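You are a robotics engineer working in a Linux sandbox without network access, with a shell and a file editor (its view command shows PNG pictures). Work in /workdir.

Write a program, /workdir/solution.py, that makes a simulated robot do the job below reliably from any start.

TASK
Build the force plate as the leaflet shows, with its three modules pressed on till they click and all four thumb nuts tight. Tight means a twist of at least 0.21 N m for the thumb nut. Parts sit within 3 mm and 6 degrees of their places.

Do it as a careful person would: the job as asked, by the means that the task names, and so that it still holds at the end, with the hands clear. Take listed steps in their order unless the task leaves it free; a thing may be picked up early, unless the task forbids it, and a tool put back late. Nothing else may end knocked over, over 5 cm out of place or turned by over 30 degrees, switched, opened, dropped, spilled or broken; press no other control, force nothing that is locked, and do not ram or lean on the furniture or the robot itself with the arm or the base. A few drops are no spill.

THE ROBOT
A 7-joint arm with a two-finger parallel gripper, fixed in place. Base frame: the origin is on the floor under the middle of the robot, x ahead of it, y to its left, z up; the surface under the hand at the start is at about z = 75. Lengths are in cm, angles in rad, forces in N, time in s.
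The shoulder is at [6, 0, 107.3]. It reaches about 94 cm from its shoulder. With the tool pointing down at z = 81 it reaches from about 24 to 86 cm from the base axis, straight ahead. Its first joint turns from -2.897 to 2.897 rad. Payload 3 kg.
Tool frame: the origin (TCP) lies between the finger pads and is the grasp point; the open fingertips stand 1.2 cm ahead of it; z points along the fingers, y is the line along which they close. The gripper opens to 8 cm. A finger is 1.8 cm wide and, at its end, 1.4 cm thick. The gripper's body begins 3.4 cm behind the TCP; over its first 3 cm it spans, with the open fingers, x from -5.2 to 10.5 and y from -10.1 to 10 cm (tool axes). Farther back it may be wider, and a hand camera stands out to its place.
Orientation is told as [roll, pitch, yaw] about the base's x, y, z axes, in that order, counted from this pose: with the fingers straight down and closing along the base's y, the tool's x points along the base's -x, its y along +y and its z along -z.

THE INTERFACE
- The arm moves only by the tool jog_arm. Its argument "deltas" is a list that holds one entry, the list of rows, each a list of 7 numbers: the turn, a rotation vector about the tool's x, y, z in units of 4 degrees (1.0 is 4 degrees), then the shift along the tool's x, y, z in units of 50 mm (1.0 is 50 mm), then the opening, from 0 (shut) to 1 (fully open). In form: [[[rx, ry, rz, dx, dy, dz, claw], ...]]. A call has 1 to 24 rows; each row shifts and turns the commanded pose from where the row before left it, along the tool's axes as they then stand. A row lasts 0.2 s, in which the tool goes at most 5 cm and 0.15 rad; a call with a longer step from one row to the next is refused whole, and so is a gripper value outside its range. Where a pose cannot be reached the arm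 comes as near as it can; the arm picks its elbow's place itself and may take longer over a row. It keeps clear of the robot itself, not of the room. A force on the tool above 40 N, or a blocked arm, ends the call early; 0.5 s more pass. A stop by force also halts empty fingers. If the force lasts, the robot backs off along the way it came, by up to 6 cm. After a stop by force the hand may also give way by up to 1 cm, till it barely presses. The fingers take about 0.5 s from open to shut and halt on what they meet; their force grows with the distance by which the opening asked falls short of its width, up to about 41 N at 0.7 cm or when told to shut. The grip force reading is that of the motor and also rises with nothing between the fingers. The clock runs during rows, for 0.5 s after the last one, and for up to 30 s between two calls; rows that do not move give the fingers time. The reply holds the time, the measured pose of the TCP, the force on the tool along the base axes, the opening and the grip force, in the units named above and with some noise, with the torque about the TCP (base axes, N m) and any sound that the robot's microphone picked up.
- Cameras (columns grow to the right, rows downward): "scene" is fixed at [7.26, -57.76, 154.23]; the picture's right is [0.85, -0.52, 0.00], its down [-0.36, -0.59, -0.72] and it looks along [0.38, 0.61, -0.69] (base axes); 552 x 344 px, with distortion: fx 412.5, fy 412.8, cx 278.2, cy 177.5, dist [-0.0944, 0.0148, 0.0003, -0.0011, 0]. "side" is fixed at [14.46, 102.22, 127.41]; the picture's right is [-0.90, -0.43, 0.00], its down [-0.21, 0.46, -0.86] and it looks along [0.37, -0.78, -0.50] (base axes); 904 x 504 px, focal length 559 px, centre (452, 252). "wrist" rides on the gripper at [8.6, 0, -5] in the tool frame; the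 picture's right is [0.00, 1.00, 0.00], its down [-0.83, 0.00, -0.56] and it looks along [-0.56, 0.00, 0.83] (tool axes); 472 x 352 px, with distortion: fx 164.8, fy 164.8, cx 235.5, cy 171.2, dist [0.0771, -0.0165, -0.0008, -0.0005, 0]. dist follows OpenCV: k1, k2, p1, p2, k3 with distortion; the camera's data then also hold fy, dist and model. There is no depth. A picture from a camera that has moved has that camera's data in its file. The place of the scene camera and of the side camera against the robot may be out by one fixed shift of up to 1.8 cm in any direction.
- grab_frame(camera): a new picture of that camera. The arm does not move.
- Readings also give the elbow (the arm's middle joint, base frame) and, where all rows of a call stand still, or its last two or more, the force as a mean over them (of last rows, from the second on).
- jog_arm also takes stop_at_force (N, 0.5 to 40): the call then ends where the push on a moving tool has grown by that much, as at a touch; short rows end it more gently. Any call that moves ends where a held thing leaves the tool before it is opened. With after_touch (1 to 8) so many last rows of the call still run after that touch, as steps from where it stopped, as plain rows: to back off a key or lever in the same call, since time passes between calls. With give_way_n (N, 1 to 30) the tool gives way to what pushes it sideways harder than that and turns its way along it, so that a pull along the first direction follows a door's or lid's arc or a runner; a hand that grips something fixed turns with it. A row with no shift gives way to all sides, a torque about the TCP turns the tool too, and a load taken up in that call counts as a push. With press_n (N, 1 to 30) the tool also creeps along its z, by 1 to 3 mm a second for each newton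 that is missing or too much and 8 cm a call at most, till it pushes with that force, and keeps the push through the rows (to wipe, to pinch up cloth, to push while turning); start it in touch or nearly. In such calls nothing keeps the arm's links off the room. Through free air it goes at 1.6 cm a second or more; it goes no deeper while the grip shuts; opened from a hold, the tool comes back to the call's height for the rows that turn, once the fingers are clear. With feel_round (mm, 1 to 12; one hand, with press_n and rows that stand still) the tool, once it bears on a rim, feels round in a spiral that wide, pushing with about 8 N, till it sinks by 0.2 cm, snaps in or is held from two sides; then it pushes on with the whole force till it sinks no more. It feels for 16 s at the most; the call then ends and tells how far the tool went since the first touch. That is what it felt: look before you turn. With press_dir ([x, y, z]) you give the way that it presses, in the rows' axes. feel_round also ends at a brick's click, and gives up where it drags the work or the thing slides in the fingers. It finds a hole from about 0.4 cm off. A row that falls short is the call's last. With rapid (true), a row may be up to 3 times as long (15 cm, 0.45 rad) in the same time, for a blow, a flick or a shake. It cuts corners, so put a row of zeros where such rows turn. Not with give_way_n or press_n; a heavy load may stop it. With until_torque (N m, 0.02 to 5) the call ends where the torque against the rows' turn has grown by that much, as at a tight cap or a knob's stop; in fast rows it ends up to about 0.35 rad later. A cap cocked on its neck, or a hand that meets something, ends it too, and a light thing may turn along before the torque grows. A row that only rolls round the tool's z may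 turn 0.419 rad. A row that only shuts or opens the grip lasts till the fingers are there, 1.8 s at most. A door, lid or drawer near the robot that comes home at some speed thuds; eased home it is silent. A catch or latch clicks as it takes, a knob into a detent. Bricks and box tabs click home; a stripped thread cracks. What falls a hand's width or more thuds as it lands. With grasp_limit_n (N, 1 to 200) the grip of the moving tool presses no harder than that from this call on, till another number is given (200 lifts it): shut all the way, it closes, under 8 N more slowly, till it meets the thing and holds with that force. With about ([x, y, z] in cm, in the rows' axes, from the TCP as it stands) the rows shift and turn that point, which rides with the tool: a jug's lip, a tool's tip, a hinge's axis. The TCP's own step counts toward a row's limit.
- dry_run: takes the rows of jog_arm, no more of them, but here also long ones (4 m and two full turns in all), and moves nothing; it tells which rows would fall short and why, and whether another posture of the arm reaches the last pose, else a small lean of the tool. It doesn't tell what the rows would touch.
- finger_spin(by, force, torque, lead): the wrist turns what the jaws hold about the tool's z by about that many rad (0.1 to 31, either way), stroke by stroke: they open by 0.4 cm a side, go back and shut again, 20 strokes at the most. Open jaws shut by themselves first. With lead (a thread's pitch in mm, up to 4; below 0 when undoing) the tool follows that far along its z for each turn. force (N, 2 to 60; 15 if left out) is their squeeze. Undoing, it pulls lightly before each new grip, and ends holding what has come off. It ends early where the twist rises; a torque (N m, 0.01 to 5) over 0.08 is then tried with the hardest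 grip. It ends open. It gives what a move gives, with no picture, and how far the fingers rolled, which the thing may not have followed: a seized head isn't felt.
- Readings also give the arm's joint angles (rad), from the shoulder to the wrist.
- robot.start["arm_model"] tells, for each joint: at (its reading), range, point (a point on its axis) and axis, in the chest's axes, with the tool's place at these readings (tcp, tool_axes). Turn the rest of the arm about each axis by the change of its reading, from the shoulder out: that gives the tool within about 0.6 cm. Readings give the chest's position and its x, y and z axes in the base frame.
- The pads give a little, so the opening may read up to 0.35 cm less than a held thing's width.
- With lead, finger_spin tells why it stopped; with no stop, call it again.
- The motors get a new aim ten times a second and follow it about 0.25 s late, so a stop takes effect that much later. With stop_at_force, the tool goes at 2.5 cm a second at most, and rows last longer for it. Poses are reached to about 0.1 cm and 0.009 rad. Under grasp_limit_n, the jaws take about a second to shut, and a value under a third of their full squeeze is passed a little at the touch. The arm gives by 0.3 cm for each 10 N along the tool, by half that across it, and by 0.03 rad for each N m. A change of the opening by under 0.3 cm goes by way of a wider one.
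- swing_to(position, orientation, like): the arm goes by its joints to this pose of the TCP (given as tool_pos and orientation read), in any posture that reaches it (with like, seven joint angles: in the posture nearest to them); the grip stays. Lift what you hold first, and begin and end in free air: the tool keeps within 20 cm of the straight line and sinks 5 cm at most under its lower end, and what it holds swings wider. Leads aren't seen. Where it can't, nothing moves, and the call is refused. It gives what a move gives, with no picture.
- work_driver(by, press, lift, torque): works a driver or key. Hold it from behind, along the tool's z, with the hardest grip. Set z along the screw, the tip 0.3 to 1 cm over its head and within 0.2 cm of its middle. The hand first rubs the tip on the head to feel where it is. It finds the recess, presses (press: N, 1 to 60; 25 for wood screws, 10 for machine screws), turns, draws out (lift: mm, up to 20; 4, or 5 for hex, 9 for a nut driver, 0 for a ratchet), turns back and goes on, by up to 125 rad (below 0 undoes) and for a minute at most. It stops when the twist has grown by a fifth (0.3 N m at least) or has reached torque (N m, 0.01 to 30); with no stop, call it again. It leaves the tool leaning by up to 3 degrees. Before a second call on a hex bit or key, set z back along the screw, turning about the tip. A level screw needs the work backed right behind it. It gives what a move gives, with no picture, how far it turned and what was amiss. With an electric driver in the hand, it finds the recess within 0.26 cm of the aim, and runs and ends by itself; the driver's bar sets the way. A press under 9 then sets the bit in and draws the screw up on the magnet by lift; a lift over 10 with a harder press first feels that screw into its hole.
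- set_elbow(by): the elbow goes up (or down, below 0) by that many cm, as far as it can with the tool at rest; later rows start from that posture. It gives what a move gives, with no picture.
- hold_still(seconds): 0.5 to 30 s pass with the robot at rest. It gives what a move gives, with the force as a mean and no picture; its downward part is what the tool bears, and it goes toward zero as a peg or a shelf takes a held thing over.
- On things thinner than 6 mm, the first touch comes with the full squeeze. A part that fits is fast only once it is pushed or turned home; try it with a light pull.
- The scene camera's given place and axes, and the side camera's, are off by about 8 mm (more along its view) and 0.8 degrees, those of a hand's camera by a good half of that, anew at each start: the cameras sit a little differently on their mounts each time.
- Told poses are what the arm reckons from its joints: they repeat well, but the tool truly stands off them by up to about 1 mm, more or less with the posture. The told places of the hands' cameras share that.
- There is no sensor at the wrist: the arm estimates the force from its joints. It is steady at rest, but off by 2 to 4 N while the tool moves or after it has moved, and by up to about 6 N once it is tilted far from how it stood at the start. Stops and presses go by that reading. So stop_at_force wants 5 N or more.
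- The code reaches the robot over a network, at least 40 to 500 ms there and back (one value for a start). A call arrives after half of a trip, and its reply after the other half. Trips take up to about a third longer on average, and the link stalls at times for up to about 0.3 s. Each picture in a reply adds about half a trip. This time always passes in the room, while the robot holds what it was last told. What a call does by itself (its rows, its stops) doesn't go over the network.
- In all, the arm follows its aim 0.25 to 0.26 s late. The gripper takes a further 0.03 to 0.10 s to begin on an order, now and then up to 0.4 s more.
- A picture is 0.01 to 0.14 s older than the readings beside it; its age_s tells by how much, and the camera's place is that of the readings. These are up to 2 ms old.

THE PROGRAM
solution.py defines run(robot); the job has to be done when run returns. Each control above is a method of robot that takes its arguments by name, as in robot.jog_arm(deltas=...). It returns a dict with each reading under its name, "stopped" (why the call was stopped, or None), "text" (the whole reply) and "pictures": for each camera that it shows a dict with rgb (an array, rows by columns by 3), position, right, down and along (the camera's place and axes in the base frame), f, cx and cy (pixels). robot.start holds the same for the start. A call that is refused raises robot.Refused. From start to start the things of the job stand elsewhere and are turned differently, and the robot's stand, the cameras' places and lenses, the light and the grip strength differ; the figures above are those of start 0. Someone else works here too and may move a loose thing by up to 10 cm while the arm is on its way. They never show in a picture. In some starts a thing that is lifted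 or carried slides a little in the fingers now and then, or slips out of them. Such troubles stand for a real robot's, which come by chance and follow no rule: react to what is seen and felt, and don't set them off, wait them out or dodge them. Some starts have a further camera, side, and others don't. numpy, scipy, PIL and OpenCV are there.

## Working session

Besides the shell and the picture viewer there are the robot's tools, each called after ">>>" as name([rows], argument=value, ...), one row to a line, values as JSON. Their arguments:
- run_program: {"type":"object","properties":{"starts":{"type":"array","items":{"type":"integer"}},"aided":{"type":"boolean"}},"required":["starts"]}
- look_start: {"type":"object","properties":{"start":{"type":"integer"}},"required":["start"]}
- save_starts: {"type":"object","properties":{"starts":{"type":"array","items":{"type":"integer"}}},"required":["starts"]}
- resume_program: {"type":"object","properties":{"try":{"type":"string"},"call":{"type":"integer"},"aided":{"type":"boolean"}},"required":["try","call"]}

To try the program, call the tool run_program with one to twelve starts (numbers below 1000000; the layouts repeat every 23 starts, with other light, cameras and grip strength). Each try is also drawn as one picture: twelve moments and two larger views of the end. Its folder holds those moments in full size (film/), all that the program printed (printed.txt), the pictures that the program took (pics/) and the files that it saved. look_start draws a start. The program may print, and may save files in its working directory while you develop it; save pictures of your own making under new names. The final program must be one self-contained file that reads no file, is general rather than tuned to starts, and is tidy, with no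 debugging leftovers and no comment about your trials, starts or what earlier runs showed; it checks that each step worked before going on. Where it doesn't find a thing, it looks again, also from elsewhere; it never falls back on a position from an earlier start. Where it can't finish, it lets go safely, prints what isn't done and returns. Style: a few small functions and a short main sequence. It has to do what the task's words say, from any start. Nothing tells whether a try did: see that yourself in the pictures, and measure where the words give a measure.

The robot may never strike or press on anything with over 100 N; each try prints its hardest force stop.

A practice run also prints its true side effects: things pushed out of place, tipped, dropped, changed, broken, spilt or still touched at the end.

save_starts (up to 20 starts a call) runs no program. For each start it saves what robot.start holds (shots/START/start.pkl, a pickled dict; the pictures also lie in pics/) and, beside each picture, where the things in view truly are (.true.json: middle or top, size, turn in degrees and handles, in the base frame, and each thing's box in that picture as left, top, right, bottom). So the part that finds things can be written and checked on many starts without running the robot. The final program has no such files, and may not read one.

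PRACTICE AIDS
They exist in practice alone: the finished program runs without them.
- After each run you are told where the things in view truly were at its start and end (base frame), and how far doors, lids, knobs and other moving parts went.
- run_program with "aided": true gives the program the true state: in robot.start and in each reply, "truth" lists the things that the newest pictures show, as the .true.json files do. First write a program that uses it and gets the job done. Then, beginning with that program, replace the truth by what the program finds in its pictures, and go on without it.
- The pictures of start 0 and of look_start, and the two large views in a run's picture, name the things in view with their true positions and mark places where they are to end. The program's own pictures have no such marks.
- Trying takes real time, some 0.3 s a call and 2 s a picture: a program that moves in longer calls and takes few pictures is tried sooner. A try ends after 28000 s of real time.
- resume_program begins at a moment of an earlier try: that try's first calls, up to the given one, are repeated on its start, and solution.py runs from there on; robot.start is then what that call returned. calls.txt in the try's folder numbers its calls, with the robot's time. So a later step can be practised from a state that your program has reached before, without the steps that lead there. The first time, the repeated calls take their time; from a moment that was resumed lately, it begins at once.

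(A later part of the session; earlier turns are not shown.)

```bash
cd /workdir; cat src/p3.py
```

```text
# ---------------------------------------------------------------- the bench

GRID = np.dstack([*np.mgrid[-110:110, -110:110], np.full((220, 220), TABLE)])
LOOKALIKES = {NUT: SENSOR, SENSOR: NUT, RING: RADIO, RADIO: RING}


def cell(points):
    index = np.int32(np.round(points) + 110).clip(0, 219)
    return index[..., 0], index[..., 1]


class Bench:
    """What is known of the table and the things on it, and the ways to move and look about."""

    def __init__(self, robot):
        self.robot, self.arm = robot, Arm(robot)
        self.correction, self.table_tone = np.eye(4), None
        self.bare = np.zeros(GRID.shape[:2], np.uint8)
        self.top = np.zeros(GRID.shape[:2], np.uint8)
        self.leaflet = np.zeros((0, 3))
        self.base, self.base_lost = None, False
        self.home = None            # a pose high over the table and the reading there
        self.detour = DETOUR
        self.tried = []             # where the tool has already taken the part of this step
        self.built = []             # the steps that are done
        self.fallen = set()         # the kinds of which a part may lie any way
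        self.views, self.hints = [], {}

    def picture(self):
        picture = self.robot.grab_frame(camera="wrist")["pictures"]["wrist"]
        view = View(picture, self.arm.gap, self.correction, self.table_tone)
        if self.base is not None:
            view.over_base = (abs(apply(inv(self.base), view.ground(..., TABLE + 1))) < BASE.size / 2 + 1.2).all(2)
        return view

    def place_of(self, step):
        return self.base @ HOSTS[step.host] @ step.seat

    def assembly(self):
        if self.base is None:
            return []
        return [(BASE, self.base)] + [(step.kind, self.place_of(step)) for step in self.built]

    def floor(self, point):
        """The height of the table, the base or the deck under this point."""
        return max([TABLE] + [apply(pose, kind.shape[0].corners)[0, 2] for kind, pose in self.assembly()
                              if kind in HOSTS and (abs(apply(inv(pose), point)) < kind.size / 2)[:2].all()])

    def inland(self, points):
        """How far the points are from the table's edge."""
        return cv2.distanceTransform(self.top, cv2.DIST_L2, 3)[cell(points)]

    def pose_cost(self, tool, opening, solids):
        cost = strain(tool)
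        if cost >= BARRED:
            return cost
        boxes = hand_boxes(opening)
        room = min(distances(self.leaflet, tool, boxes).min(initial=9) / 2 - 0.15,
                   distances(solids[solids[:, 2] > tool[2, 3] - 6], tool, boxes).min(initial=9),
                   lows(tool, boxes)[6:].min() - TABLE)
        return BARRED if room < 0.05 else cost + 6 * max(1 - room, 0) ** 3

    def solids(self):
        return np.vstack([np.zeros((0, 3))] + [surface(kind.shape, pose) for kind, pose in self.assembly()])

    def travel(self, goal, onward=()):
        """Go to the goal by a way that clears what stands tall; False if there is none. A load is carried low."""
        def bodies(tool):
            carried = [(tool @ load.held, load.kind.bounds)] if load else []
            return [(tool, hand_boxes(arm.gap if load else 8))] + carried

        def room(tool):
            return np.array([min(distances(points, *body).min(initial=9) for body in bodies(tool)) for points in tall])

        arm, load, solids = self.arm, self.arm.load, self.solids()
        tall = self.leaflet, solids[solids[:, 2] > SKYLINE]
        needed = (np.minimum(room(arm.tool), room(goal)) - 0.3).clip(None, (2.5, 1.0))
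        farthest = max(to_polar(arm.tool)[1], to_polar(goal)[1])
        hang = max(tool[2, 3] - lows(*body).min()
                   for tool in route(arm.tool, goal, CRUISE, farthest) for body in bodies(tool))
        heights = [SKYLINE + 0.6 + hang, SKYLINE + 4 + hang] if load else [max(CRUISE, SKYLINE + 4 + hang)]
        for height, widest in product(heights, [farthest] + [radius for radius in (64, 54, 44) if radius < farthest]):
            poses = route(arm.tool, goal, height, widest)
            if all((room(pose) > needed).all() for pose in poses) and arm.can_follow(poses + list(onward)):
                if arm.follow(poses, speed=11 if load else 24):
                    raise Setback("the arm was stopped on its way")
                return True
        return False

    def straighten(self):
        """Take up the first posture again if the elbow has wandered to one side."""
        pose, reading = self.home
        if abs(self.arm.reading["joint angles"][2]) > 0.9 and self.travel(pose):
            with suppress(self.robot.Refused):
                self.arm.take_posture(reading)

    def note_bare(self, view):
        """Enter in the map where this view shows the table to be bare."""
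        points = GRID.reshape(-1, 3)
        pixels = np.float32(view.pixels(points)).reshape(*self.bare.shape, 2)
        bare, seen = (cv2.remap(cv2.medianBlur(np.uint8(mask), 3), pixels, None, cv2.INTER_NEAREST)
                      for mask in (view.shows("table"), view.open))
        rays = GRID - view.camera[:3, 3]
        seen = (seen > 0) & (norm(rays, axis=2) < -2.2 * rays[..., 2])
        self.bare[seen] = bare[seen]
        _, patches, sizes, _ = cv2.connectedComponentsWithStats(
            cv2.morphologyEx(self.bare, cv2.MORPH_OPEN, np.ones((3, 3))))
        if len(sizes) > 1:
            cells = np.argwhere(patches == 1 + sizes[1:, cv2.CC_STAT_AREA].argmax())
            cv2.fillConvexPoly(self.top, cv2.convexHull(np.int32(cells[:, ::-1])), 1)

    def look_at(self, point, twist=None, height=22.0, oblique=False):
        """A view of the point from above or from one side, with about this twist; None if out of reach."""
        twist, solids, options = self.arm.twist if twist is None else twist, self.solids(), []
        stances = product((0, 15), (12,)) if oblique else product((30, 15), (1, 7, 14))
        for (lean, back), yaw in product(stances, range(0, 360, 20)):
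            tool = turn(z=yaw) @ shift(-back) @ DOWN @ turn(y=lean) @ shift(*-CAMERA[:3, 3])
            tool = shift(point[0], point[1], max(TABLE, point[2] - 4) + height) @ tool
            detour = abs(to_polar(tool)[3] - twist) * (0.06 if oblique else 0.012)
            options.append((self.pose_cost(tool, 8, solids) + 0.3 * back - 0.03 * lean + detour, tool))
        self.arm.opening = 8.0
        self.straighten()
        for cost, tool in sorted(options, key=FIRST)[:12]:
            if cost < 20 and self.travel(tool):
                view = self.picture()
                self.note_bare(view)
                return view
        return None

    def sweep(self, radius):
        """Views from high over the near edge of the table, from its one end to the other."""
        eye, sight = (np.array(self.robot.start["pictures"]["scene"][key]) for key in ("position", "along"))
        middle, views = heading(eye + sight * (TABLE - eye[2]) / sight[2] - SHOULDER), []
        for azimuths in (np.arange(middle, 140, 22), np.arange(middle - 22, -140, -22)):
            for azimuth in azimuths:
                ahead = self.top[cell([from_polar(azimuth, reach, TABLE)[:3, 3] for reach in range(30, 90)])]
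                if views and ahead.sum() < 10 or not self.travel(from_polar(azimuth, radius, TABLE + 27)):
                    break
                views.append(self.picture())
                self.note_bare(views[-1])
                self.table_tone = views[0].table_tone
                self.home = self.home or (self.arm.tool, self.arm.reading)
        return views

    def survey(self):
        """Find the base and the leaflet, and learn how the camera sits."""
        for radius in (42, 50):
            views = self.sweep(radius)
            score, base = max((found for view in views for found in spot(view, BASE)),
                              key=FIRST, default=(0, None))
            if score > 0.6:
                break
        else:
            raise Setback("the base was not found")
        self.base = base
        self.place_leaflet(views)
        close = []
        for twist, side, lean in ((-80, 4, 0), (0, -4, 15), (90, 4, 0), (175, -4, 15)):
            yaw = to_polar(base)[0] + twist
            tool = shift(*base[:2, 3], CRUISE + 1) @ turn(z=yaw) @ shift(lean / 5 - 3, side) @ DOWN @ turn(y=lean)
            if self.pose_cost(tool, 8, self.solids()) < 5 and self.travel(tool):
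                close.append(self.picture())
        showing = [view for view in close + views if overlap(view, BASE, base) > 0.6]
        self.correction, self.base = calibrate(showing, right_way_round(showing, base))
        for view in views + close:
            view.correct(self.correction)
        self.place_leaflet(views)

    def place_leaflet(self, views):
        score, pose = find_leaflet(views, self.base[:3, 3])
        if score > 5000:
            sheet = apply(pose, list(product(np.linspace(0, 32, 17), np.linspace(-21, 21, 22), [0])))
            sides = sheet.reshape(17, 22, 3)[:, [0, -1]].reshape(-1, 3)
            stand = [sides - share * (sides - TABLE) * (0, 0, 1) for share in np.linspace(0, 1, 8)]
            self.leaflet = np.vstack([sheet] + stand)

    def scan(self, offset):
        """Look the whole table over from above."""
        self.views, self.hints = [], {}
        for radius, way in ((38, 1), (58, -1), (78, 1)):
            pitch = np.degrees(22 / radius)
            for azimuth in np.arange(offset * pitch - 140, 140, pitch)[::way]:
                point = from_polar(azimuth, radius, TABLE)[:3, 3]
                if self.top[cell(point)] and not self.under_leaflet(point):
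                    self.views.append(self.look_at(point, height=25))
        self.views = [view for view in self.views if view]

    def under_leaflet(self, point):
        raised = self.leaflet[self.leaflet[:, 2] > TABLE + 5]
        return norm((raised - point)[:, :2], axis=1).min(initial=9) < 1.1

    def is_loose(self, view, kind, pose):
        """Whether a part seen at this pose can be one that is still to be built in."""
        middle = apply(pose, kind.middle)
        taken = [apply(place, other.middle) for other, place in self.assembly()
                 if other in (kind, LOOKALIKES.get(kind))]
        if kind is PEG:
            taken += list(surface(BASE.shape[1:4], self.base))
        sight = unit(middle - view.camera[:3, 3])
        near = any(norm(np.cross(point - middle, sight)) < 1.3 for point in taken)
        return self.top[cell(middle)] and not self.under_leaflet(middle) and not near

    def places_to_look(self, kind):
        """Where the last scan showed something like this kind, likeliest first."""
        if kind not in self.hints:
            found = [item for view in self.views for item in self.identify(view, kind, 32)]
            self.hints[kind] = []
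            for score, pose in sorted(found, key=FIRST, reverse=True):
                point = apply(pose, kind.middle)
                if score > 0.15 and all(norm(point - other) > 3 for other in self.hints[kind]):
                    self.hints[kind].append(point)
            del self.hints[kind][7:]
        return self.hints[kind]

    def rivalry(self, view, kind, poses, radius=18):
        """For each pose, how well the part that looks like this kind fits there."""
        other = LOOKALIKES.get(kind)
        rivals = recognise(view, other, radius, self.floor, False) if other and poses else []
        return [max((score for score, place in rivals if norm(apply(place, other.middle) - middle) < 2.5), default=0)
                for middle in (apply(pose, kind.middle) for pose in poses)]

    def identify(self, view, kind, radius):
        """(score, pose) of the loose parts of this kind within a radius of the camera, best first."""
        found = [item for item in recognise(view, kind, radius, self.floor, kind in self.fallen)
                 if self.is_loose(view, kind, item[1])]
        rivals = self.rivalry(view, kind, [pose for _, pose in found], radius)
        return [item for item, rival in zip(found, rivals) if rival < max(item[0], 0.55)]

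    def examine(self, kind, hint, rejected):
        """Look for a part round this point: (view from straight above it, pose), or None."""
        def promise(score, pose):
            middle = apply(pose, kind.middle)
            return score - 0.01 * norm((middle - point)[:2]) + 0.4 * (score > 0.45 and self.floor(middle) > TABLE)

        point, twist = hint, None
        for _ in range(4):
            view = self.look_at(point, twist)
            found = [(score, pose) for score, pose in (self.identify(view, kind, 18) if view else [])
                     if score > 0.2 and all(norm((apply(pose, kind.middle) - other)[:2]) > 2 for other in rejected)]
            if not found:
                return None
            score, pose = max(found, key=lambda item: promise(*item))
            aim, point = point, apply(pose, kind.middle)
            if norm((point - aim)[:2]) > 3:
                continue
            if kind in self.fallen:
                views = [self.look_at(point, side, 17, oblique=True) for side in np.linspace(*TWISTS, 4)]
                views = [view, *filter(None, views)]
                score, pose = study(views, kind, pose, self.floor(point))
                score *= score > np.mean([self.rivalry(side, kind, [pose]) for side in views])
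            if score > (0.2 if kind in self.fallen else 0.45):
                return view, pose
            if kind in self.fallen or twist is not None:
                rejected.append(point)
                if norm((point - hint)[:2]) < 3:
                    return None
                point = hint
            twist = self.arm.other_twist
        return None

    def find(self, kind):
        """Try the likely places, then look the table over anew, at last for a part that lies any way."""
        for offset in (None, 0.0, 0.5, 0.25):
            if offset:
                self.fallen.add(kind)
            if offset is not None:
                self.scan(offset)
            hints, rejected = self.places_to_look(kind), []
            while hints:
                if found := self.examine(kind, hints.pop(0), rejected):
                    return found
        raise Missing(f"no {kind.name} was found")

    def clutter(self, view, kind, pose):
        """Points on the tops of whatever stands round a part, with heights guessed from the colours."""
        height = np.zeros(view.open.shape, np.float32)
        for colour, tall in HEIGHTS.items():
            height[view.shows(colour)] = tall
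        known = np.any([view.cover(thing.shape, place) for thing, place in [(kind, pose), *self.assembly()]], axis=0)
        height = cv2.medianBlur(height * ~grown(known, 3), 5) * (self.inland(view.ground(..., TABLE)) > 1)
        points = view.ground(height > 0, TABLE + height[height > 0])
        middle = apply(pose, kind.middle)
        points = points[(norm(points - middle, axis=1) < 18) & (points[:, 2] > self.floor(middle) + 0.4)]
        return points[np.unique(np.round(points / 0.5), axis=0, return_index=True)[1]]

    def locate(self, view, host, in_front=()):
        """The pose of the base or the deck in a close view. The base is loose and may have crept."""
        others = [item for item in self.assembly() if item[0] is not host] + list(in_front)
        support, pose = refit([view], host, self.base @ HOSTS[host], (1, 1, 0.05, 0.1, 0.1, 4), others)
        if support < 0.3:
            self.base_lost = True
            raise Setback(f"the {host.name} is not where it was")
        base = pose @ inv(HOSTS[host])
        self.base = shift(*base[:2, 3], TABLE) @ turn(z=heading(base[:, 0]))
        return pose

    def find_base(self):
        """Look at the whole base, which may have been moved."""
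        def cover(base):
            return sum(overlap(view, kind, base @ HOSTS[kind]) for kind, _ in self.assembly() if kind in HOSTS)

        self.base_lost = False
        if view := self.look_at(self.base[:3, 3], self.arm.other_twist, height=24):
            self.base = climb(cover, self.base, BASE)[1]
            self.locate(view, BASE)

    def things_round(self, point):
        """Points over the patches near this point where the table is not bare, the base apart."""
        taken = cv2.morphologyEx(self.top & ~self.bare, cv2.MORPH_OPEN, np.ones((2, 2)))
        points = GRID[taken > 0] + (0, 0, 3)
        off_base = (abs(apply(inv(self.base), points)) > BASE.size / 2 + 3).any(1)
        return points[off_base & (norm(points - point, axis=1) < 20)]

    def free_spot(self):
        """The middle of the widest bare patch of table within easy reach, and the clutter round it."""
        room = cv2.distanceTransform(self.bare & self.top, cv2.DIST_L2, 3)
        room -= 0.5 * (abs(norm((GRID - SHOULDER)[..., :2], axis=2) - 58) - 10).clip(0)
        point = GRID.reshape(-1, 3)[room.argmax()]
        return point, self.things_round(point)


# ---------------------------------------------------------------- building

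def landings(bench, grasp, goal, solids):
    """(cost, pose) for each way in which the hand can bring the held part to its goal, best first."""
    if norm(swing(grasp.held[:3, 2], (0, 0, -1))) > grasp.kind.aslant:
        return []
    options, clutter, opening = [], bench.things_round(goal[:3, 3]), grasp.width + 0.8
    for spin in grasp.kind.spins:
        tool = goal @ spin @ inv(grasp.held)
        unwound = 0.02 * abs(to_polar(tool)[3] - TWISTS[1]) if grasp.kind.thread else 0
        cost = bench.pose_cost(tool, opening, solids) + crowding(clutter, tool, opening)
        options.append((cost + droop(tool) + unwound, goal @ spin))
    return sorted((item for item in options if item[0] < BARRED), key=FIRST)


def resting_poses(bench, grasp, free_spot, solids):
    """(cost, pose) for setting the held part down to take it anew: nearer upright, else head to the left."""
    kind, (point, clutter), options = grasp.kind, free_spot, []
    for lean in LEANS:
        hand = DOWN @ turn(y=lean)
        part = hand @ grasp.held
        topple = norm(kind.settling(part))
        if topple > (2 if kind.slender and abs(part[2, 2]) > 0.5 else 12):
            continue
        lowest = min(kind.lowest(part), tip_height(hand, grasp.width) - 0.25)
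        centred = shift(*-apply(part, kind.middle)[:2], -lowest) @ hand
        for yaw in range(0, 360, 30):
            tool = shift(*point) @ turn(z=yaw) @ centred
            pose = tool @ grasp.held
            if abs(pose[2, 2]) > 0.5 or 50 < (heading(pose[:, 2]) - heading(point - SHOULDER)) % 360 < 130:
                cost = bench.pose_cost(tool, grasp.opening, solids) + 0.3 * crowding(clutter, tool, grasp.opening)
                upset = (1 - pose[2, 2]) * (10 if kind.slender else 25)
                options.append((cost + droop(tool) + bench.detour + 0.3 * topple + upset, pose))
    return sorted((item for item in options if item[0] < BARRED), key=FIRST)


def plan(bench, kind, view, pose, goal):
    """(grasp, whether it leads straight to the goal) to try, best first."""
    clutter, solids, free_spot = bench.clutter(view, kind, pose), bench.solids(), bench.free_spot()
    middle, options, best, known = apply(pose, kind.middle), [], BARRED, {}
    for grasp in grasps(kind, pose, bench.floor(middle)):
        if grasp.cost > best + 3:
            break
        if bench.inland(apply(grasp.tool @ grasp.held, kind.middle)) < min(bench.inland(middle) - 0.5, 4):
            continue
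        openings = np.arange(grasp.opening, grasp.width, -2.6)
        grasp.cost += max(bench.pose_cost(grasp.tool, opening, solids) for opening in openings)
        grasp.cost += 5 * sum(norm((grasp.tool - tool) * (2, 2, 2, 1)) < 1.5 for tool in bench.tried)
        if grasp.cost >= min(best + 3, BARRED):
            continue
        grasp.cost += max(crowding(clutter, grasp.tool, opening) for opening in openings)
        if grasp.cost > best + 3:
            continue
        key = grasp.width, *np.round(grasp.held[:3, 2:] * (50, 4)).ravel()
        if key not in known:
            seats = landings(bench, grasp, goal, solids)
            detour = kind is not DECK and bench.detour < min([best - grasp.cost + 3, *map(FIRST, seats)])
            known[key] = (True, seats), (False, resting_poses(bench, grasp, free_spot, solids) if detour else [])
        for direct, targets in known[key]:
            if targets:
                options.append((grasp.cost + targets[0][0], grasp, direct))
                best = min(best, options[-1][0])
    return [option[1:] for option in sorted(options, key=FIRST)]
```

```bash
cd /workdir; cat src/p4.py; cat dev/build.sh; ls dev; cat dev/lg.py
```

```text
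def approach(bench, kind, view, pose, goal):
    """Bring the open hand over a part and look again: (grasp, whether it leads straight to the goal)."""
    for _ in range(2):
        for grasp, direct in plan(bench, kind, view, pose, goal)[:30]:
            bench.arm.opening = grasp.opening
            if bench.travel(shift(z=4.5) @ grasp.tool, [grasp.tool]):
                break
        else:
            raise Setback("it is out of reach")
        close = bench.picture()
        former, pose = pose, (refit if kind is DECK else fit)([view, close], kind, pose, kind.play)[1]
        if overlap(close, kind, pose) < 0.5 and fit([close], kind, pose, [0.03] * 6, reaches=(2,))[0] < 0.45:
            raise Moved("it is no longer where it was")
        if norm(swing(former[:3, 2], pose[:3, 2])) < 4:
            break
    grasp.tool[:3, 3] = apply(pose @ inv(former), grasp.tool[:3, 3])
    return grasp, direct


def take(arm, grasp):
    if arm.lower(grasp.tool, 10) > 0.5:
        raise Setback("something is in the way of the fingers")
    if arm.set_opening(0) or not -0.4 < arm.gap - grasp.width < 0.8:
        arm.set_opening(grasp.opening)
        arm.follow([grasp.tool, shift(z=4.5) @ grasp.tool], speed=6)
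        raise Setback("the fingers did not get a good hold")
    x, _, z = step_between(arm.tool, grasp.tool)[:3]
    grasp.held = shift(x, 0, z) @ grasp.held
    arm.load = grasp
    arm.rise(5, speed=6)


def in_hand(view, grasp):
    """The pose of the held part in the tool's frame. It may have slid down, and the deck may sag."""
    kind, expected = grasp.kind, view.tool @ grasp.held
    play = (1, 1, 1, 5, 5, 3) if kind is DECK else (0.05, 0.05, 0.3, 0.3, 0.3, 0.3)
    support, pose = max((fit([view], kind, shift(z=-slide) @ expected, play) for slide in (0, 0.5)), key=FIRST)
    if support < 0.25:
        raise Setback("it does not sit well in the fingers")
    if kind is not DECK:
        slide = (expected - pose)[2, 3]
        pose = shift(z=-slide * (slide > 0.25 and support > 0.8 and not kind.slender)) @ expected
    return inv(view.tool) @ pose


def carry(bench, targets, height):
    """Bring the held part to this height above the first of the targets in reach, and tell which that is."""
    for _, target in targets:
        goal = target @ inv(bench.arm.load.held)
        if bench.travel(shift(z=height) @ goal, [goal]):
            return target
    raise Setback("its place is out of reach")


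def set_down(bench):
    """Set the held part down on a free spot, so that it can be taken in a better way."""
    arm, grasp = bench.arm, bench.arm.load
    target = carry(bench, resting_poses(bench, grasp, bench.free_spot(), bench.solids()), 3)
    arm.lower(target @ inv(grasp.held), 7, speed=1.5)
    arm.release()
    bench.detour += DETOUR


def put_back(bench):
    """Set down what is held, on a free spot or where it came from, and bring the hand up."""
    arm = bench.arm
    if arm.load and arm.load.kind is not DECK:
        with suppress(Setback):
            set_down(bench)
    if grasp := arm.load:
        bench.travel(shift(z=4.5) @ grasp.tool)
        arm.lower(shift(z=grasp.tool[2, 3] - arm.aim[2, 3]) @ arm.aim, 8)
    arm.release()
    arm.rise(max(CRUISE - arm.aim[2, 3], 0))


def line_up(bench, host, seat):
    """Hold the part just above its seat, going by a picture of both; the tool's pose when it is home."""
    grasp, view = bench.arm.load, bench.picture()
    grasp.held = in_hand(view, grasp)
    hidden = grasp.kind is DECK
    place = bench.base if hidden else bench.locate(view, host, [(grasp.kind, view.tool @ grasp.held)])
    goal = place @ seat @ inv(grasp.held)
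    bench.arm.follow([shift(z=grasp.kind.entry + 0.4) @ goal], speed=5)
    return goal


def work_in(arm, kind, goal):
    """Lower the held part, feeling for its seat where it catches; how far it stays short of the goal."""
    short = arm.lower(goal, 7, speed=1.5)
    if short > 0.15:
        short = arm.press(9) - goal[2, 3]
    if short > (0.15 if kind.thread else 0.4 if kind.clicks else 0.25):
        short = arm.press(10, feel_round=4) - goal[2, 3]
    if kind is DECK and short < 1:
        rocking = np.sin(np.outer(np.linspace(0, 2 * np.pi, 25), (2, 3, 0, 0, 0, 4))) * (0.15, 0.15, 0, 0, 0, 0.8)
        short = arm.press(8, np.diff(rocking, axis=0)) - goal[2, 3]
    if kind.clicks and short < kind.entry - 0.25:
        short = arm.press(24) - goal[2, 3]
    if kind.fenced and short < 0.25:
        arm.follow([shift(*(goal - arm.aim)[:2, 3] / 2) @ arm.aim])
    return short


def start_thread(bench):
    """Give the held nut its first part of a turn, so that it stays on its stud."""
    arm, solids = bench.arm, bench.solids()
    nut = shift(*(arm.aim @ arm.load.held)[:3, 3])
    poses = [nut @ shift(z=THREAD_PITCH * angle / 360) @ turn(z=angle) @ inv(nut) @ arm.aim
             for angle in range(-8, -190, -8)]
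    arm.follow([arm.aim, *takewhile(lambda tool: bench.pose_cost(tool, 3.8, solids) < BARRED, poses)])


def put_in(bench, step):
    """Set the held part on its seat and let go of it."""
    arm, kind = bench.arm, step.kind
    targets = landings(bench, arm.load, bench.place_of(step) @ shift(z=kind.thread), bench.solids())
    seat = inv(bench.base @ HOSTS[step.host]) @ carry(bench, targets, kind.entry + 2.5)
    arm.sounds = ""
    for _ in range(3):
        short = work_in(arm, kind, line_up(bench, step.host, seat))
        if short < (0.7 if kind.slender else 0.25) or "snap" in arm.sounds:
            if kind.thread:
                start_thread(bench)
            return arm.release()
        arm.rise(max(kind.entry + 2.5 - short, 1))
    raise Setback("it would not go in")


def standing_proud(bench, step, nearby=False):
    """How far above its seat the part is seen to sit, at its highest corner; infinite if it is not there."""
    kind, slack = step.kind, 0.03 if step.kind.round or step.kind.clicks else 0.3
    for stay in (nearby and kind is not DECK, False):
        pose = bench.place_of(step)
        if view := bench.picture() if stay else bench.look_at(pose[:3, 3], bench.arm.other_twist, 19, oblique=True):
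            pose = bench.locate(view, step.host, [(kind, pose)]) @ step.seat
            support, found = max((fit([view], kind, pose @ shift(z=z), (slack, slack, 0.5, 0.7, 0.7, 3),
                                      others=bench.assembly(), reaches=(4, 3, 2)) for z in (0, 0.4, 0.8)), key=FIRST)
            errors = apply(inv(pose) @ found, kind.corners) - kind.corners
            *aside, height = errors.mean(0)
            if support > 0.45 and norm(aside) < (0.24 if kind.fenced else 0.3) and height > -0.35:
                return errors[:, 2].max() if kind is DECK else height
    return np.inf


def press_home(bench, step):
    """Press a part into its seat with the shut fingers."""
    arm, solids = bench.arm, bench.solids()
    top = bench.place_of(step) @ shift(z=step.kind.corners[:, 2].max() + 1.2)
    tools = [top @ turn(z=yaw) @ DOWN for yaw in range(0, 360, 15)]
    tool = min(tools, key=lambda pose: bench.pose_cost(pose, 0, solids))
    arm.opening = 0
    if bench.travel(shift(z=2) @ tool, [tool]):
        arm.lower(tool, 7)
        arm.press(28 if step.kind.clicks else 10)
        arm.rise(5)
    arm.set_opening(8)


def tighten(bench, step):
    """Screw a nut down, stroke by stroke, till it resists three times running."""
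    def over(twist, height=1.9):
        return from_polar(azimuth, radius, z + height, twist)

    arm, solids = bench.arm, bench.solids()
    azimuth, radius, z = to_polar(bench.place_of(step))[:3]
    twists = np.arange(TWISTS[0], TWISTS[1] + 1, 15)
    free = twists[[bench.pose_cost(over(twist), 3.8, solids) < BARRED for twist in twists]]
    stroke = max(np.split(free, np.flatnonzero(np.diff(free) > 15) + 1), key=len)
    arm.opening = 3.8
    if len(stroke) < 3 or not bench.travel(over(stroke[-1], 5)) or arm.lower(over(stroke[-1]), 10) > 0.4:
        raise Setback("the hand cannot get round it")
    turns_left, stops, resisted = step.kind.thread / THREAD_PITCH, 0, False
    while turns_left > -1.5 and stops < 3:
        if arm.twist < stroke[0] + 90:
            arm.twist_to(stroke[-1])
        start = arm.twist
        arm.follow([over(start)], speed=6)
        arm.set_opening(0)
        if abs(arm.gap - step.kind.grips[0][3]) > 0.3:
            arm.release()
            raise Setback("it has left its stud")
        stopped = arm.twist_to(stroke[0], THREAD_PITCH, 16, until_torque=TIGHT + 0.05)
        turns_left -= max(start - arm.twist, 20) / 360
        stops = stops * (start - arm.twist < 75) + 1 if stopped and turns_left < 2 else 0
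        resisted |= stops > 0
        arm.set_opening(3.8)
    arm.rise(4)
    if not resisted:
        raise Setback("it turns without getting tight")


def make_fast(bench, step):
    """Check that a part has been put in, and click or screw it home."""
    kind = step.kind
    height = standing_proud(bench, step, nearby=True)
    loose = kind.thread or kind.clicks and "snap" not in bench.arm.sounds or kind.slender and height > 0.25
    if loose and height < np.inf:
        (tighten if kind.thread else press_home)(bench, step)
        height = standing_proud(bench, step, nearby=True)
    if height > (0.6 if kind.clicks and "snap" in bench.arm.sounds else 0.4 if kind in (DECK, PINE) else 0.25):
        raise Setback("it stands proud of its seat" if height < np.inf else "it is not seen in its place")


def is_on_seat(kind, pose, goal):
    x, y, z = (inv(goal) @ pose)[:3, 3]
    return pose[2, 2] > 0.99 and np.hypot(x, y) < (0.15 if kind.fenced else 0.3) and z < kind.perch


def mount(bench, step):
    """Do one step of the leaflet, beginning anew whenever something goes wrong."""
    arm, kind = bench.arm, step.kind
    bench.detour, bench.tried = DETOUR, []
    for attempt in range(14):
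        try:
            over_seat = attempt and norm((arm.tool - bench.place_of(step))[:2, 3]) < 3 and not arm.load
            if attempt:
                put_back(bench)
                bench.places_to_look(kind).insert(0, np.r_[arm.tool[:2, 3], TABLE])
            if bench.base_lost or kind is DECK:
                bench.find_base()
            if over_seat and standing_proud(bench, step) < kind.perch:
                bench.hints[kind].pop(0)
                return make_fast(bench, step)
            view, pose = bench.find(kind)
            if not is_on_seat(kind, pose, bench.place_of(step)):
                grasp, direct = approach(bench, kind, view, pose, bench.place_of(step))
                bench.tried.append(grasp.tool)
                take(arm, grasp)
                if not direct:
                    set_down(bench)
                    continue
                put_in(bench, step)
            return make_fast(bench, step)
        except Setback as trouble:
            print(f"{kind.name}: {trouble}; trying again")
            if not isinstance(trouble, Moved):
                bench.fallen.add(kind)
    raise Setback(f"the {kind.name} could not be put in place")


def run(robot):
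    bench = Bench(robot)
    try:
        bench.survey()
        for step in STEPS:
            mount(bench, step)
            bench.built.append(step)
        print("The force plate is built.")
    except (Setback, Missing, robot.Refused) as trouble:
        print(f"Stopped: {trouble}. Not done:", ", ".join(step.kind.name for step in STEPS[len(bench.built):]))
    with suppress(Setback):
        put_back(bench)
cd /workdir; cat src/p1.py src/p2.py src/p3.py > solution.py; [ -f src/p4.py ] && cat src/p4.py >> solution.py; cp solution.py dev/sol.py
for p in "$@"; do cat dev/$p.py >> solution.py; done; python -c "import solution" && wc -l dev/sol.py; rm -rf __pycache__
build.sh
c.sh
cal.pkl
cal11.pkl
col1.py
col2.py
crop.py
ed.py
elbow.py
findonly.py
geo1.py
geo2.py
ik.py
leaf1.py
lg.py
lib0.py
lib1.py
mont.py
names.py
ortho.py
probe.py
s.sh
short.py
show.py
skip.py
smoke.py
sol.py
src016
src019
src023
src025
stress.py
t0.py
t1.py
t10.py
t11.py
t12.py
t13.py
t14.py
t15.py
t16.py
t17.py
t18.py
t19.py
t2.py
t20.py
t21.py
t22.py
t23.py
t24.py
t25.py
t26.py
t27.py
t28.py
t29.py
t3.py
t30.py
t31.py
t32.py
t33.py
t34.py
t35.py
t36.py
t37.py
t38.py
t39.py
t4.py
t40.py
t41.py
t42.py
t43.py
t44.py
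t45.py
t46.py
t47.py
t5.py
t6.py
t7.py
t8.py
t9.py
trace.py
util.py
v.sh
vis0.py
x.py
import pickle,glob,sys,re,time
from sol import *
from vis0 import sheet
KINDS={k.name:k for k,_,_ in STEPS}
PAL={'table':(90,90,90),'steel':(0,255,255),'white':(255,255,255),'grey':(130,130,200),'blue':(0,0,255),'green':(0,200,0),'wood':(200,170,110),'brown':(110,40,20),'yellow':(255,255,0),'orange':(255,120,0),'black':(255,0,255)}
class Log:
    def __init__(s,run):
        s.run=run;s.rec=[];f=open(f'/workdir/runs/{run}/log.pkl','rb')
        while True:
            try:s.rec.append(pickle.load(f))
            except Exception:break
        s.pics=[r for r in s.rec if r[0]=='pic'];sv=s.of('survey');_,s.corr,s.tone,s.base,s.leaflet=sv[0] if sv else (0,np.eye(4),None,0,0)
    def of(s,k): return [r for r in s.rec if r[0]==k]
    def view(s,i):
        _,gap,p,tr,tag=s.pics[i];v=View(dict(p,rgb=cv2.imdecode(p['png'],1)),gap,s.corr,s.tone)
        if s.tone is not None: v.over_base=(abs(apply(inv(s.base),v.ground(...,TABLE+1)))<BASE.size/2+1.2).all(2)
        return v
    def bench(s):
        b=Bench.__new__(Bench);b.base=s.base;b.built=[];b.leaflet=s.leaflet;b.fallen=set();b.tried=[];b.detour=8;b.bare,b.top=s.of('plan')[-1][4:6];return b
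def runs(n): return sorted((p.split('/')[-1] for p in glob.glob(f'/workdir/runs/{n}_start*')),key=lambda r:int(r.split('start')[1]))
def crop(v,items,size=150,pad=10,text='',mask=None,others=(),dots=True):
    uv=np.vstack([v.pixels(apply(T,p.corners)) for k,T in items[:1] for p in k.shape]).clip(0,v.size);c=(uv.min(0)+uv.max(0))/2;h=np.ptp(uv,axis=0).max()/2+pad;sc=size/2/h
    M=np.array([[-sc,0,size/2+sc*c[0]],[0,-sc,size/2+sc*c[1]]]);src=255*(v.rgb/255)**.75 if mask is None else np.dstack([np.float32(mask)*255]*3)
    im=np.uint8(cv2.warpAffine(src,M,(size,size),flags=cv2.INTER_CUBIC).clip(0,255))
    for k,T in items if dots else ():
        e=find_edges(v,k.shape,T,others,2);ok=(abs(misses(v,T,e))<1)&(e[3]>0)
        for u,o in zip(v.pixels(apply(T,e[0]))@M[:,:2].T+M[:,2],ok): cv2.circle(im,tuple(int(a) for a in u.round()),0 if size<200 else 1,(0,255,0) if o else (255,0,255),-1)
    cv2.putText(im,text,(1,10),0,.38,(255,0,0));return im
def bench_at(L,i):
    b=L.bench();n=-1
    for r in L.rec:
        if r[0]=='pic':
            n+=1
            if n>i:break
        elif r[0]=='state': b.built=STEPS[:r[2]];b.base=r[3]
        elif r[0]=='plan': b.bare,b.top=r[4:6]
        elif r[0]=='scan': b.top,b.bare=r[1:3]
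    b.detour=DETOUR;b.tried=[];return b
```

```bash
cd /workdir; sed -n 318,338p src/p1.py; cat dev/trace.py dev/skip.py dev/stress.py dev/smoke.py; cat dev/s.sh dev/c.sh dev/v.sh dev/ed.py; cat dev/t36.py dev/t35.py dev/t39.py dev/t43.py dev/t46.py
```

```text
        plain = cv2.morphologyEx(log, cv2.MORPH_GRADIENT, np.ones((5, 5))).max(2) < 0.08
        plain &= self.open & (norm(self.slopes, axis=2) < 2.2)
        if self.table_tone is None:
            bright = tone[..., 0] > np.percentile(tone[plain][:, 0], 95) - 0.25
            self.table_tone = np.median(tone[plain & bright], axis=0)
        table = self.table_tone
        for tolerance in ((0.45, 0.03, 0.06), (0.15, 0.02, 0.04)):
            weight = plain & (abs(tone - table) < tolerance).all(2)
            usual = np.median(tone[weight], axis=0) if weight.sum() > 500 else self.table_tone
            sums = cv2.blur(cv2.blur(np.dstack([tone, weight]) * weight[..., None], (71, 71)), (71, 71))
            table = (sums[..., :3] + 0.01 * usual) / (sums[..., 3:] + 0.01)
        return cv2.split(np.float32(tone - table))

    def shows(self, colour):
        mask = COLOURS[colour](*self.tones) & self.open
        if colour == "steel":
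            mask = self.shows("red") | (mask | self.shows("grey")) & ~self.bare_base
        return mask

    @cached_property
    def bare_base(self):


import builtins, pickle, time, traceback
_out = open('out.txt', 'w', buffering=1); _pk = open('log.pkl', 'wb'); _N = [0, 0]; _T0 = time.time(); _tag = ['']
def log(*a): builtins.print(*a, file=_out)
def print(*a): builtins.print(*a); log('PRINT', *a)
def P(T): return '%s %s' % (T[:3, 3].round(2).tolist(), Rotation.from_matrix(T[:3, :3]).as_euler('xyz', degrees=True).round(1).tolist())
_STD = {'stopped','text','time_s','tool_pos','orientation','contact_force','torque','finger_gap','grip_force','joint angles','elbow',"joints allow a turn about the tool's z of",'chest position','chest axes','pictures','truth'}
class Spy:
    def __init__(s, r):
        s.r = r; s.start = r.start; s.Refused = r.Refused; s.truth = None
        if 'tool_pos' not in s.start: s.start = r.hold_still(seconds=.5)
        s.last = s.start
    def __getattr__(s, name):
        def call(**kw):
            t = time.time(); L = getattr(s.r, name)(**kw); d = kw.pop('deltas', [[]])[0]; _N[0] += 1; t = '(%.1fs)' % (time.time() - t); kw.pop('press_dir', 0)
            if name == 'grab_frame':
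                p = dict(L['pictures']['wrist']); p['png'] = cv2.imencode('.png', p.pop('rgb'))[1]; s.truth = L.get('truth')
                pickle.dump(('pic', s.last['finger_gap'], p, s.truth, _tag[0]), _pk); _pk.flush(); log(' #%d PIC' % _N[0], _N[1], t); _N[1] += 1
            elif name == 'dry_run':
                log(' #%d dry' % _N[0], str(L.get('would fall short', ''))[:150], t)
            else:
                s.last = L
                log(' #%d' % _N[0], len(d), kw or '', L['time_s'], L['tool_pos'], L['orientation'], 'F', L['contact_force'], 'T', L['torque'], 'g', L['finger_gap'], L['grip_force'], 'q', np.round(L['joint angles'], 1).tolist()[2:],
                    (L['stopped'] or '').split('; the comm')[0].replace('the force on the tool changed by as much as was asked', 'FORCE'), {k: v for k, v in L.items() if k not in _STD and not k.startswith(('stop', 'mean'))} or '', t)
            return L
        return call
def keep(*a): pickle.dump(a, _pk); _pk.flush()
def safe(f, *a, **k):
    try: f(*a, **k)
    except Exception as e: log('HOOK ERROR', repr(e))
def wrap(owner, name, after=None, before=None):
    f = owner[name] if isinstance(owner, dict) else getattr(owner, name)
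    def g(*a, **k):
        if before: safe(before, *a, **k)
        r = f(*a, **k)
        if after: safe(after, r, *a, **k)
        return r
    owner.__setitem__(name, g) if isinstance(owner, dict) else setattr(owner, name, g)
G = globals()
wrap(Bench, 'survey', lambda r, b: (log('SURVEY', P(b.base), step_between(np.eye(4), b.correction).round(2), b.table_tone), keep('survey', b.correction, b.table_tone, b.base, b.leaflet)))
wrap(G, 'find_leaflet', lambda r, *a: log('LEAFLET', r[0], P(r[1])))
wrap(Bench, 'scan', lambda r, b, o: keep('scan', b.top, b.bare), lambda b, o: (log('SCAN', o), _tag.__setitem__(0, 'scan')))
wrap(Bench, 'examine', lambda r, b, k, p, *a: log('FOUND', k.name, r and P(r[1])), lambda b, k, p, *a: (log('EXAMINE', k.name, np.round(p, 1), 'real %.0f' % (time.time() - _T0)), _tag.__setitem__(0, k.name)))
wrap(Bench, 'identify', lambda r, b, v, k, rad: rad < 30 and log('  ident', [(round(float(s), 2), apply(T, k.middle).round(1).tolist()) for s, T in r[:3]]))
wrap(G, 'plan', lambda r, b, k, v, T, g: (keep('plan', _N[1] - 1, k.name, T, b.bare, b.top), [log('PLAN', k.name, len(r), 'cost %.1f' % q.cost, to_polar(q.tool).round(1).tolist(), 'open', round(q.opening, 1), '' if st else 'STAGE') for q, st in r[:1]] or log('PLAN NONE', k.name)))

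def S(a, b): return step_between(a, b).round(2).tolist()
_fits = []
wrap(G, 'fit', lambda r, *a, **k: _fits.append(round(float(r[0]), 2)))
_clear = lambda *a, **k: _fits.clear()
wrap(G, 'in_hand', lambda r, v, g: (log('HELD', g.kind.name, 'sup', _fits[0], max(_fits), 'move', (r - g.held)[:3, 3].round(2).tolist(), S(inv(r), inv(g.held))[3:]), keep('held', _N[1] - 1, g.kind.name, g.held, r)), _clear)
_b0 = [0]
wrap(Bench, 'locate', lambda r, b, v, h, *a: (log('HOST', h.name, _fits, S(_b0[0] @ HOSTS[h], r)), keep('host', _N[1] - 1, h.name, r, len(b.built))), lambda b, *a: (_clear(), _b0.__setitem__(0, b.base)))
wrap(G, 'standing_proud', lambda r, b, s, **k: (log('PROUD', s.kind.name, round(r, 2), _fits[2:]), keep('proud', _N[1] - 1, len(b.built), b.base)))
wrap(G, 'study', lambda r, V, k, g, f: (log('STUDY', k.name, len(V), 'score %.2f' % r[0], P(r[1]), 'low %.2f' % (k.lowest(r[1]) - f)), keep('study', _N[1] - len(V), len(V), k.name, g, f, r)))
wrap(G, 'work_in', lambda r, a, k, g: log('WORKED', k.name, '%.2f' % r, S(g, a.tool)))
wrap(Arm, 'lower', lambda r, *a, **k: log('  short %.2f' % r))
for _n in ('mount', 'approach', 'put_in', 'set_down', 'put_back', 'press_home', 'tighten', 'start_thread'):
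    wrap(G, _n, None, lambda b, *a, _n=_n: (log(_n.upper(), len(b.built), getattr(a[0], 'kind', a[0]).name if a else '', 't', b.arm.reading['time_s'], 'real %.0f' % (time.time() - _T0), 'call', _N[0]),
         _n == 'mount' and keep('state', _N[0], len(b.built), b.base, {k.name: list(v) for k, v in b.hints.items()})))
_run = run
def run(robot):
    try: _run(Spy(robot))
    except Exception: print(traceback.format_exc()[-900:])
    log('END real %.0f' % (time.time() - _T0))

_mount = mount; _fails = []
def mount(bench, step):
    try: _mount(bench, step)
    except (Setback, Missing) as e:
        print('FAILED', len(bench.built), step.kind.name, e)
        _fails.append(step)
        if step.kind is DECK or len(_fails) > 3: raise Setback('too many failures')
        with suppress(Setback): put_back(bench)

_rng = []; _dropped = set(); _put_in = put_in
def put_in(bench, step):
    if not _rng: _rng.append(np.random.default_rng(int(abs(bench.base[0, 3] * 1e4 + bench.table_tone[0] * 1e4))))
    rng, arm, n = _rng[0], bench.arm, len(bench.built)
    count = sum(s.kind is step.kind for s in STEPS)
    if n not in _dropped and rng.random() < {1: .4, 2: .4, 4: .28}[count]:
        _dropped.add(n)
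        _follow = arm.follow
        def cut(poses, *a, **k):
            del arm.follow
            stop = int(len(poses) * rng.random() ** .6) + 1
            _follow(poses[:max(stop - 1, 1)], *a, **k); log('STRESS DROP', step.kind.name, stop, len(poses))
            arm.opening = min(arm.gap + 1.2, 8); arm.load = None
            _follow(poses[stop - 1:stop + 1], *a, **k); raise Setback('it was let go')
        arm.follow = cut
    _dropped.add(n)
    return _put_in(bench, step)

STEPS[:] = STEPS[:2]
_st = Bench.straighten
def _straighten(b):
    if b.built and not hasattr(b, 'did'):
        b.did = 1; b.arm.reading = dict(b.arm.reading, **{'joint angles': [1] * 7})
    _st(b)
Bench.straighten = _straighten
# usage: s.sh run [from-pattern] [nlines] : event summary
grep -nE "^(MOUNT|PRINT|STUDY|PLAN|WORKED|PROUD|SCAN|SET_DOWN|FOUND|EXAMINE|PRESS_HOME|END)|ident|limit|left the|blocked" /workdir/runs/$1/out.txt | awk "/${2:-.}/{f=1} f" | head -${3:-400} | sed -E "s/, /,/g; s/ real [0-9]+//; s/ +/ /g; s/ T \[.*\] / /" | cut -c1-150
# usage: c.sh run firstline lastline : compact log
sed -n "$2,$3p" /workdir/runs/$1/out.txt | grep -v " dry  (" | sed -E "s/'(stop_at_force|press_n|until_torque|feel_round)': /\1=/g; s/stop_at_force/stop/; s/ q \[[^]]*\]//; s/ T \[[^]]*\]//; s/, /,/g; s/\] \[[^]]*\] F/] F/; s/\([0-9.]+s\)//; s/the tool went since the first touch/went/; s/it sank and bears again,or is held from two sides/SANK/; s/stopped in row/@/; s/ #[0-9]+ PIC /P/; s/ [0-9]+\.[0-9] \[/ [/; s/'stops so far[^}]*//; s/ +/ /g" | cut -c1-170
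# usage: v.sh run from-pattern to-pattern : compact call log
awk "/$2/{f=1} f&&/$3/&&n>0{exit} f{print;n++}" /workdir/runs/$1/out.txt | grep -v " dry  (" | sed -E "s/'(stop_at_force|press_n|until_torque|feel_round)': /\1=/g; s/stop_at_force/stop/; s/ q \[[^]]*\]//; s/, /,/g; s/\] \[[^]]*\] F/] F/; s/\([0-9.]+s\)//; s/the tool went since the first touch/went/" | grep -v " PIC "
class Ed:
    def __init__(s,p): s.p='/workdir/src/%s.py'%p if '/' not in p else p;s.s=open(s.p).read()
    def __enter__(s): return s
    def __exit__(s,*a):
        if a[0] is None: open(s.p,'w').write(s.s)
    def __call__(s,a,b):
        assert s.s.count(a)==1,(s.s.count(a),a)
        s.s=s.s.replace(a,b)
    def span(s,a,b,new):
        assert s.s.count(a)==1,(s.s.count(a),a)
        i=s.s.index(a);j=s.s.index(b,i+1) if b else len(s.s);s.s=s.s[:i]+new+s.s[j:]
# usage: t36.py run x y z first last : crops round a point in the nearest views
from lg import *
L=Log(sys.argv[1]);p=np.array([float(a) for a in sys.argv[2:5]]);k=[v for n,v in KINDS.items() if sys.argv[7] in n][0]
V=[(i,L.view(i)) for i in range(int(sys.argv[5]),min(int(sys.argv[6]),len(L.pics)))]
V=[(i,v) for i,v in V if (v.pixels(p[None])>10).all() and (v.pixels(p[None])<v.size-10).all()]
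V=sorted(sorted(V,key=lambda a:norm(a[1].camera[:3,3]-p))[:6],key=FIRST)
T=shift(*(p-k.middle))
sheet([crop(v,[(k,T)],size=260,pad=28,text=str(i),dots=False) for i,v in V]+[crop(v,[(k,T)],size=260,pad=28,dots=False,mask=v.label(k.colour)/3) for i,v in V])
# usage: t35.py run kind first count : crops of the views of study calls
from lg import *
L=Log(sys.argv[1]);ims=[]
R=[r for r in L.of('study') if sys.argv[2] in r[3]];print(len(R))
for j in eval(sys.argv[3]):
    _,i,n,name,g,f,(s,T)=R[j];k=KINDS[name]
    ims+=[crop(L.view(i+m),[(k,T)],size=260,pad=22,text='%d: %d %.2f'%(j,i+m,s)) for m in range(3)]
sheet(ims)
from lg import *
L=Log(sys.argv[1]);k=[v for n,v in KINDS.items() if sys.argv[2] in n][0]
for i in eval(sys.argv[3]):
    b=bench_at(L,i);b.fallen={k};v=L.view(i)
    f=lambda R,k:[(round(float(s),2),apply(T,k.middle).round(1).tolist(),round(T[2,2],1)) for s,T in R[:3]]
    print(i,f(b.identify(v,k,18),k))
    print('   raw',f([r for r in recognise(v,k,18,b.floor,True) if b.is_loose(v,k,r[1])],k))
    o=LOOKALIKES[k];print('   rival',f([r for r in recognise(v,o,18,b.floor,False) if b.is_loose(v,o,r[1])],o))
from lg import *
for run in sum((runs(a) for a in sys.argv[1:]),[]):
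    txt=open(f'../runs/{run}/out.txt').read();o=[];g=0
    for part in txt.split('\nTIGHTEN')[1:]:
        part=re.split(r'\n(?:PROUD|PRINT)',part)[0];ls=[l for l in part.split('\n') if 'until_torque' in l]
        if not ls: continue
        T=[eval(re.search(r' T (\[[^]]*\])',l)[1])[2] for l in ls];g=float(re.search(r' g \S+ (\S+)',ls[-1])[1])
        o.append('%d:'%len(ls)+','.join('%.2f%s'%(t,'' if 'stopped' in l else 'n') for t,l in list(zip(T,ls))[-3:]))
    print(run,g,*o)
# usage: t46.py run/pic ... : clutter and best grasp drawn on the top view
from lg import *
ims=[]
for a in sys.argv[1:]:
    run,i=a.split('/');i=int(i);L=Log(run);_,_,name,T,bare,top=[r for r in L.of('plan') if r[1]==i][0]
    b=bench_at(L,i);b.bare,b.top=bare,top;k=KINDS[name];st=STEPS[len(b.built)];S=[r for r in L.of('study') if r[1]+r[2]-1==i];v=L.view(S[0][1] if S else i)
    r=plan(b,k,v,T,b.place_of(st));C=b.clutter(v,k,T);so=b.solids()
    for g,d in r[:3]: print(a,'c%.1f pose %.1f crowd %.1f'%(g.cost,b.pose_cost(g.tool,g.opening,so),crowding(C,g.tool,g.opening)),np.int32(to_polar(g.tool)).tolist(),round(g.opening,1),round(g.width,1),d)
    c=v.pixels(apply(T,k.middle)[None])[0];sc=3.8;M=np.array([[-sc,0,265+sc*c[0]],[0,-sc,265+sc*c[1]]]);im=np.uint8(cv2.warpAffine(255*(v.rgb/255)**.75,M,(530,530),flags=cv2.INTER_CUBIC).clip(0,255))
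    px=lambda P:np.int32(v.pixels(P)@M[:,:2].T+M[:,2])
    for u,p in zip(px(C),C): cv2.circle(im,tuple(map(int,u)),2,(255,0,0) if p[2]>78.5 else (255,0,255) if p[2]>77.4 else (0,255,255) if p[2]>76.5 else (0,0,255),-1)
    for g,d in r[:1]:
        for s in(-1,1): cv2.polylines(im,[cv2.convexHull(px(apply(g.tool,box(1.8,1.4,-.6,1.2,0,s*(g.opening/2+.7)).corners)))],True,(0,255,0))
    ims.append(im)
sheet(ims)
```

```bash
cd /workdir; ls runs | tail -40
```

```text
020_start0
020_start23
021_start51
021_start52
021_start53
021_start54
021_start58
021_start61
021_start62
021_start63
021_start65
021_start70
021_start72
021_start73
022_start65
023_start51
023_start52
023_start53
023_start54
023_start58
023_start61
023_start62
023_start63
023_start65
023_start70
023_start72
023_start73
024_start23
025_start29
025_start31
025_start74
025_start75
025_start76
025_start77
025_start78
025_start79
025_start80
025_start81
025_start82
025_start83
```

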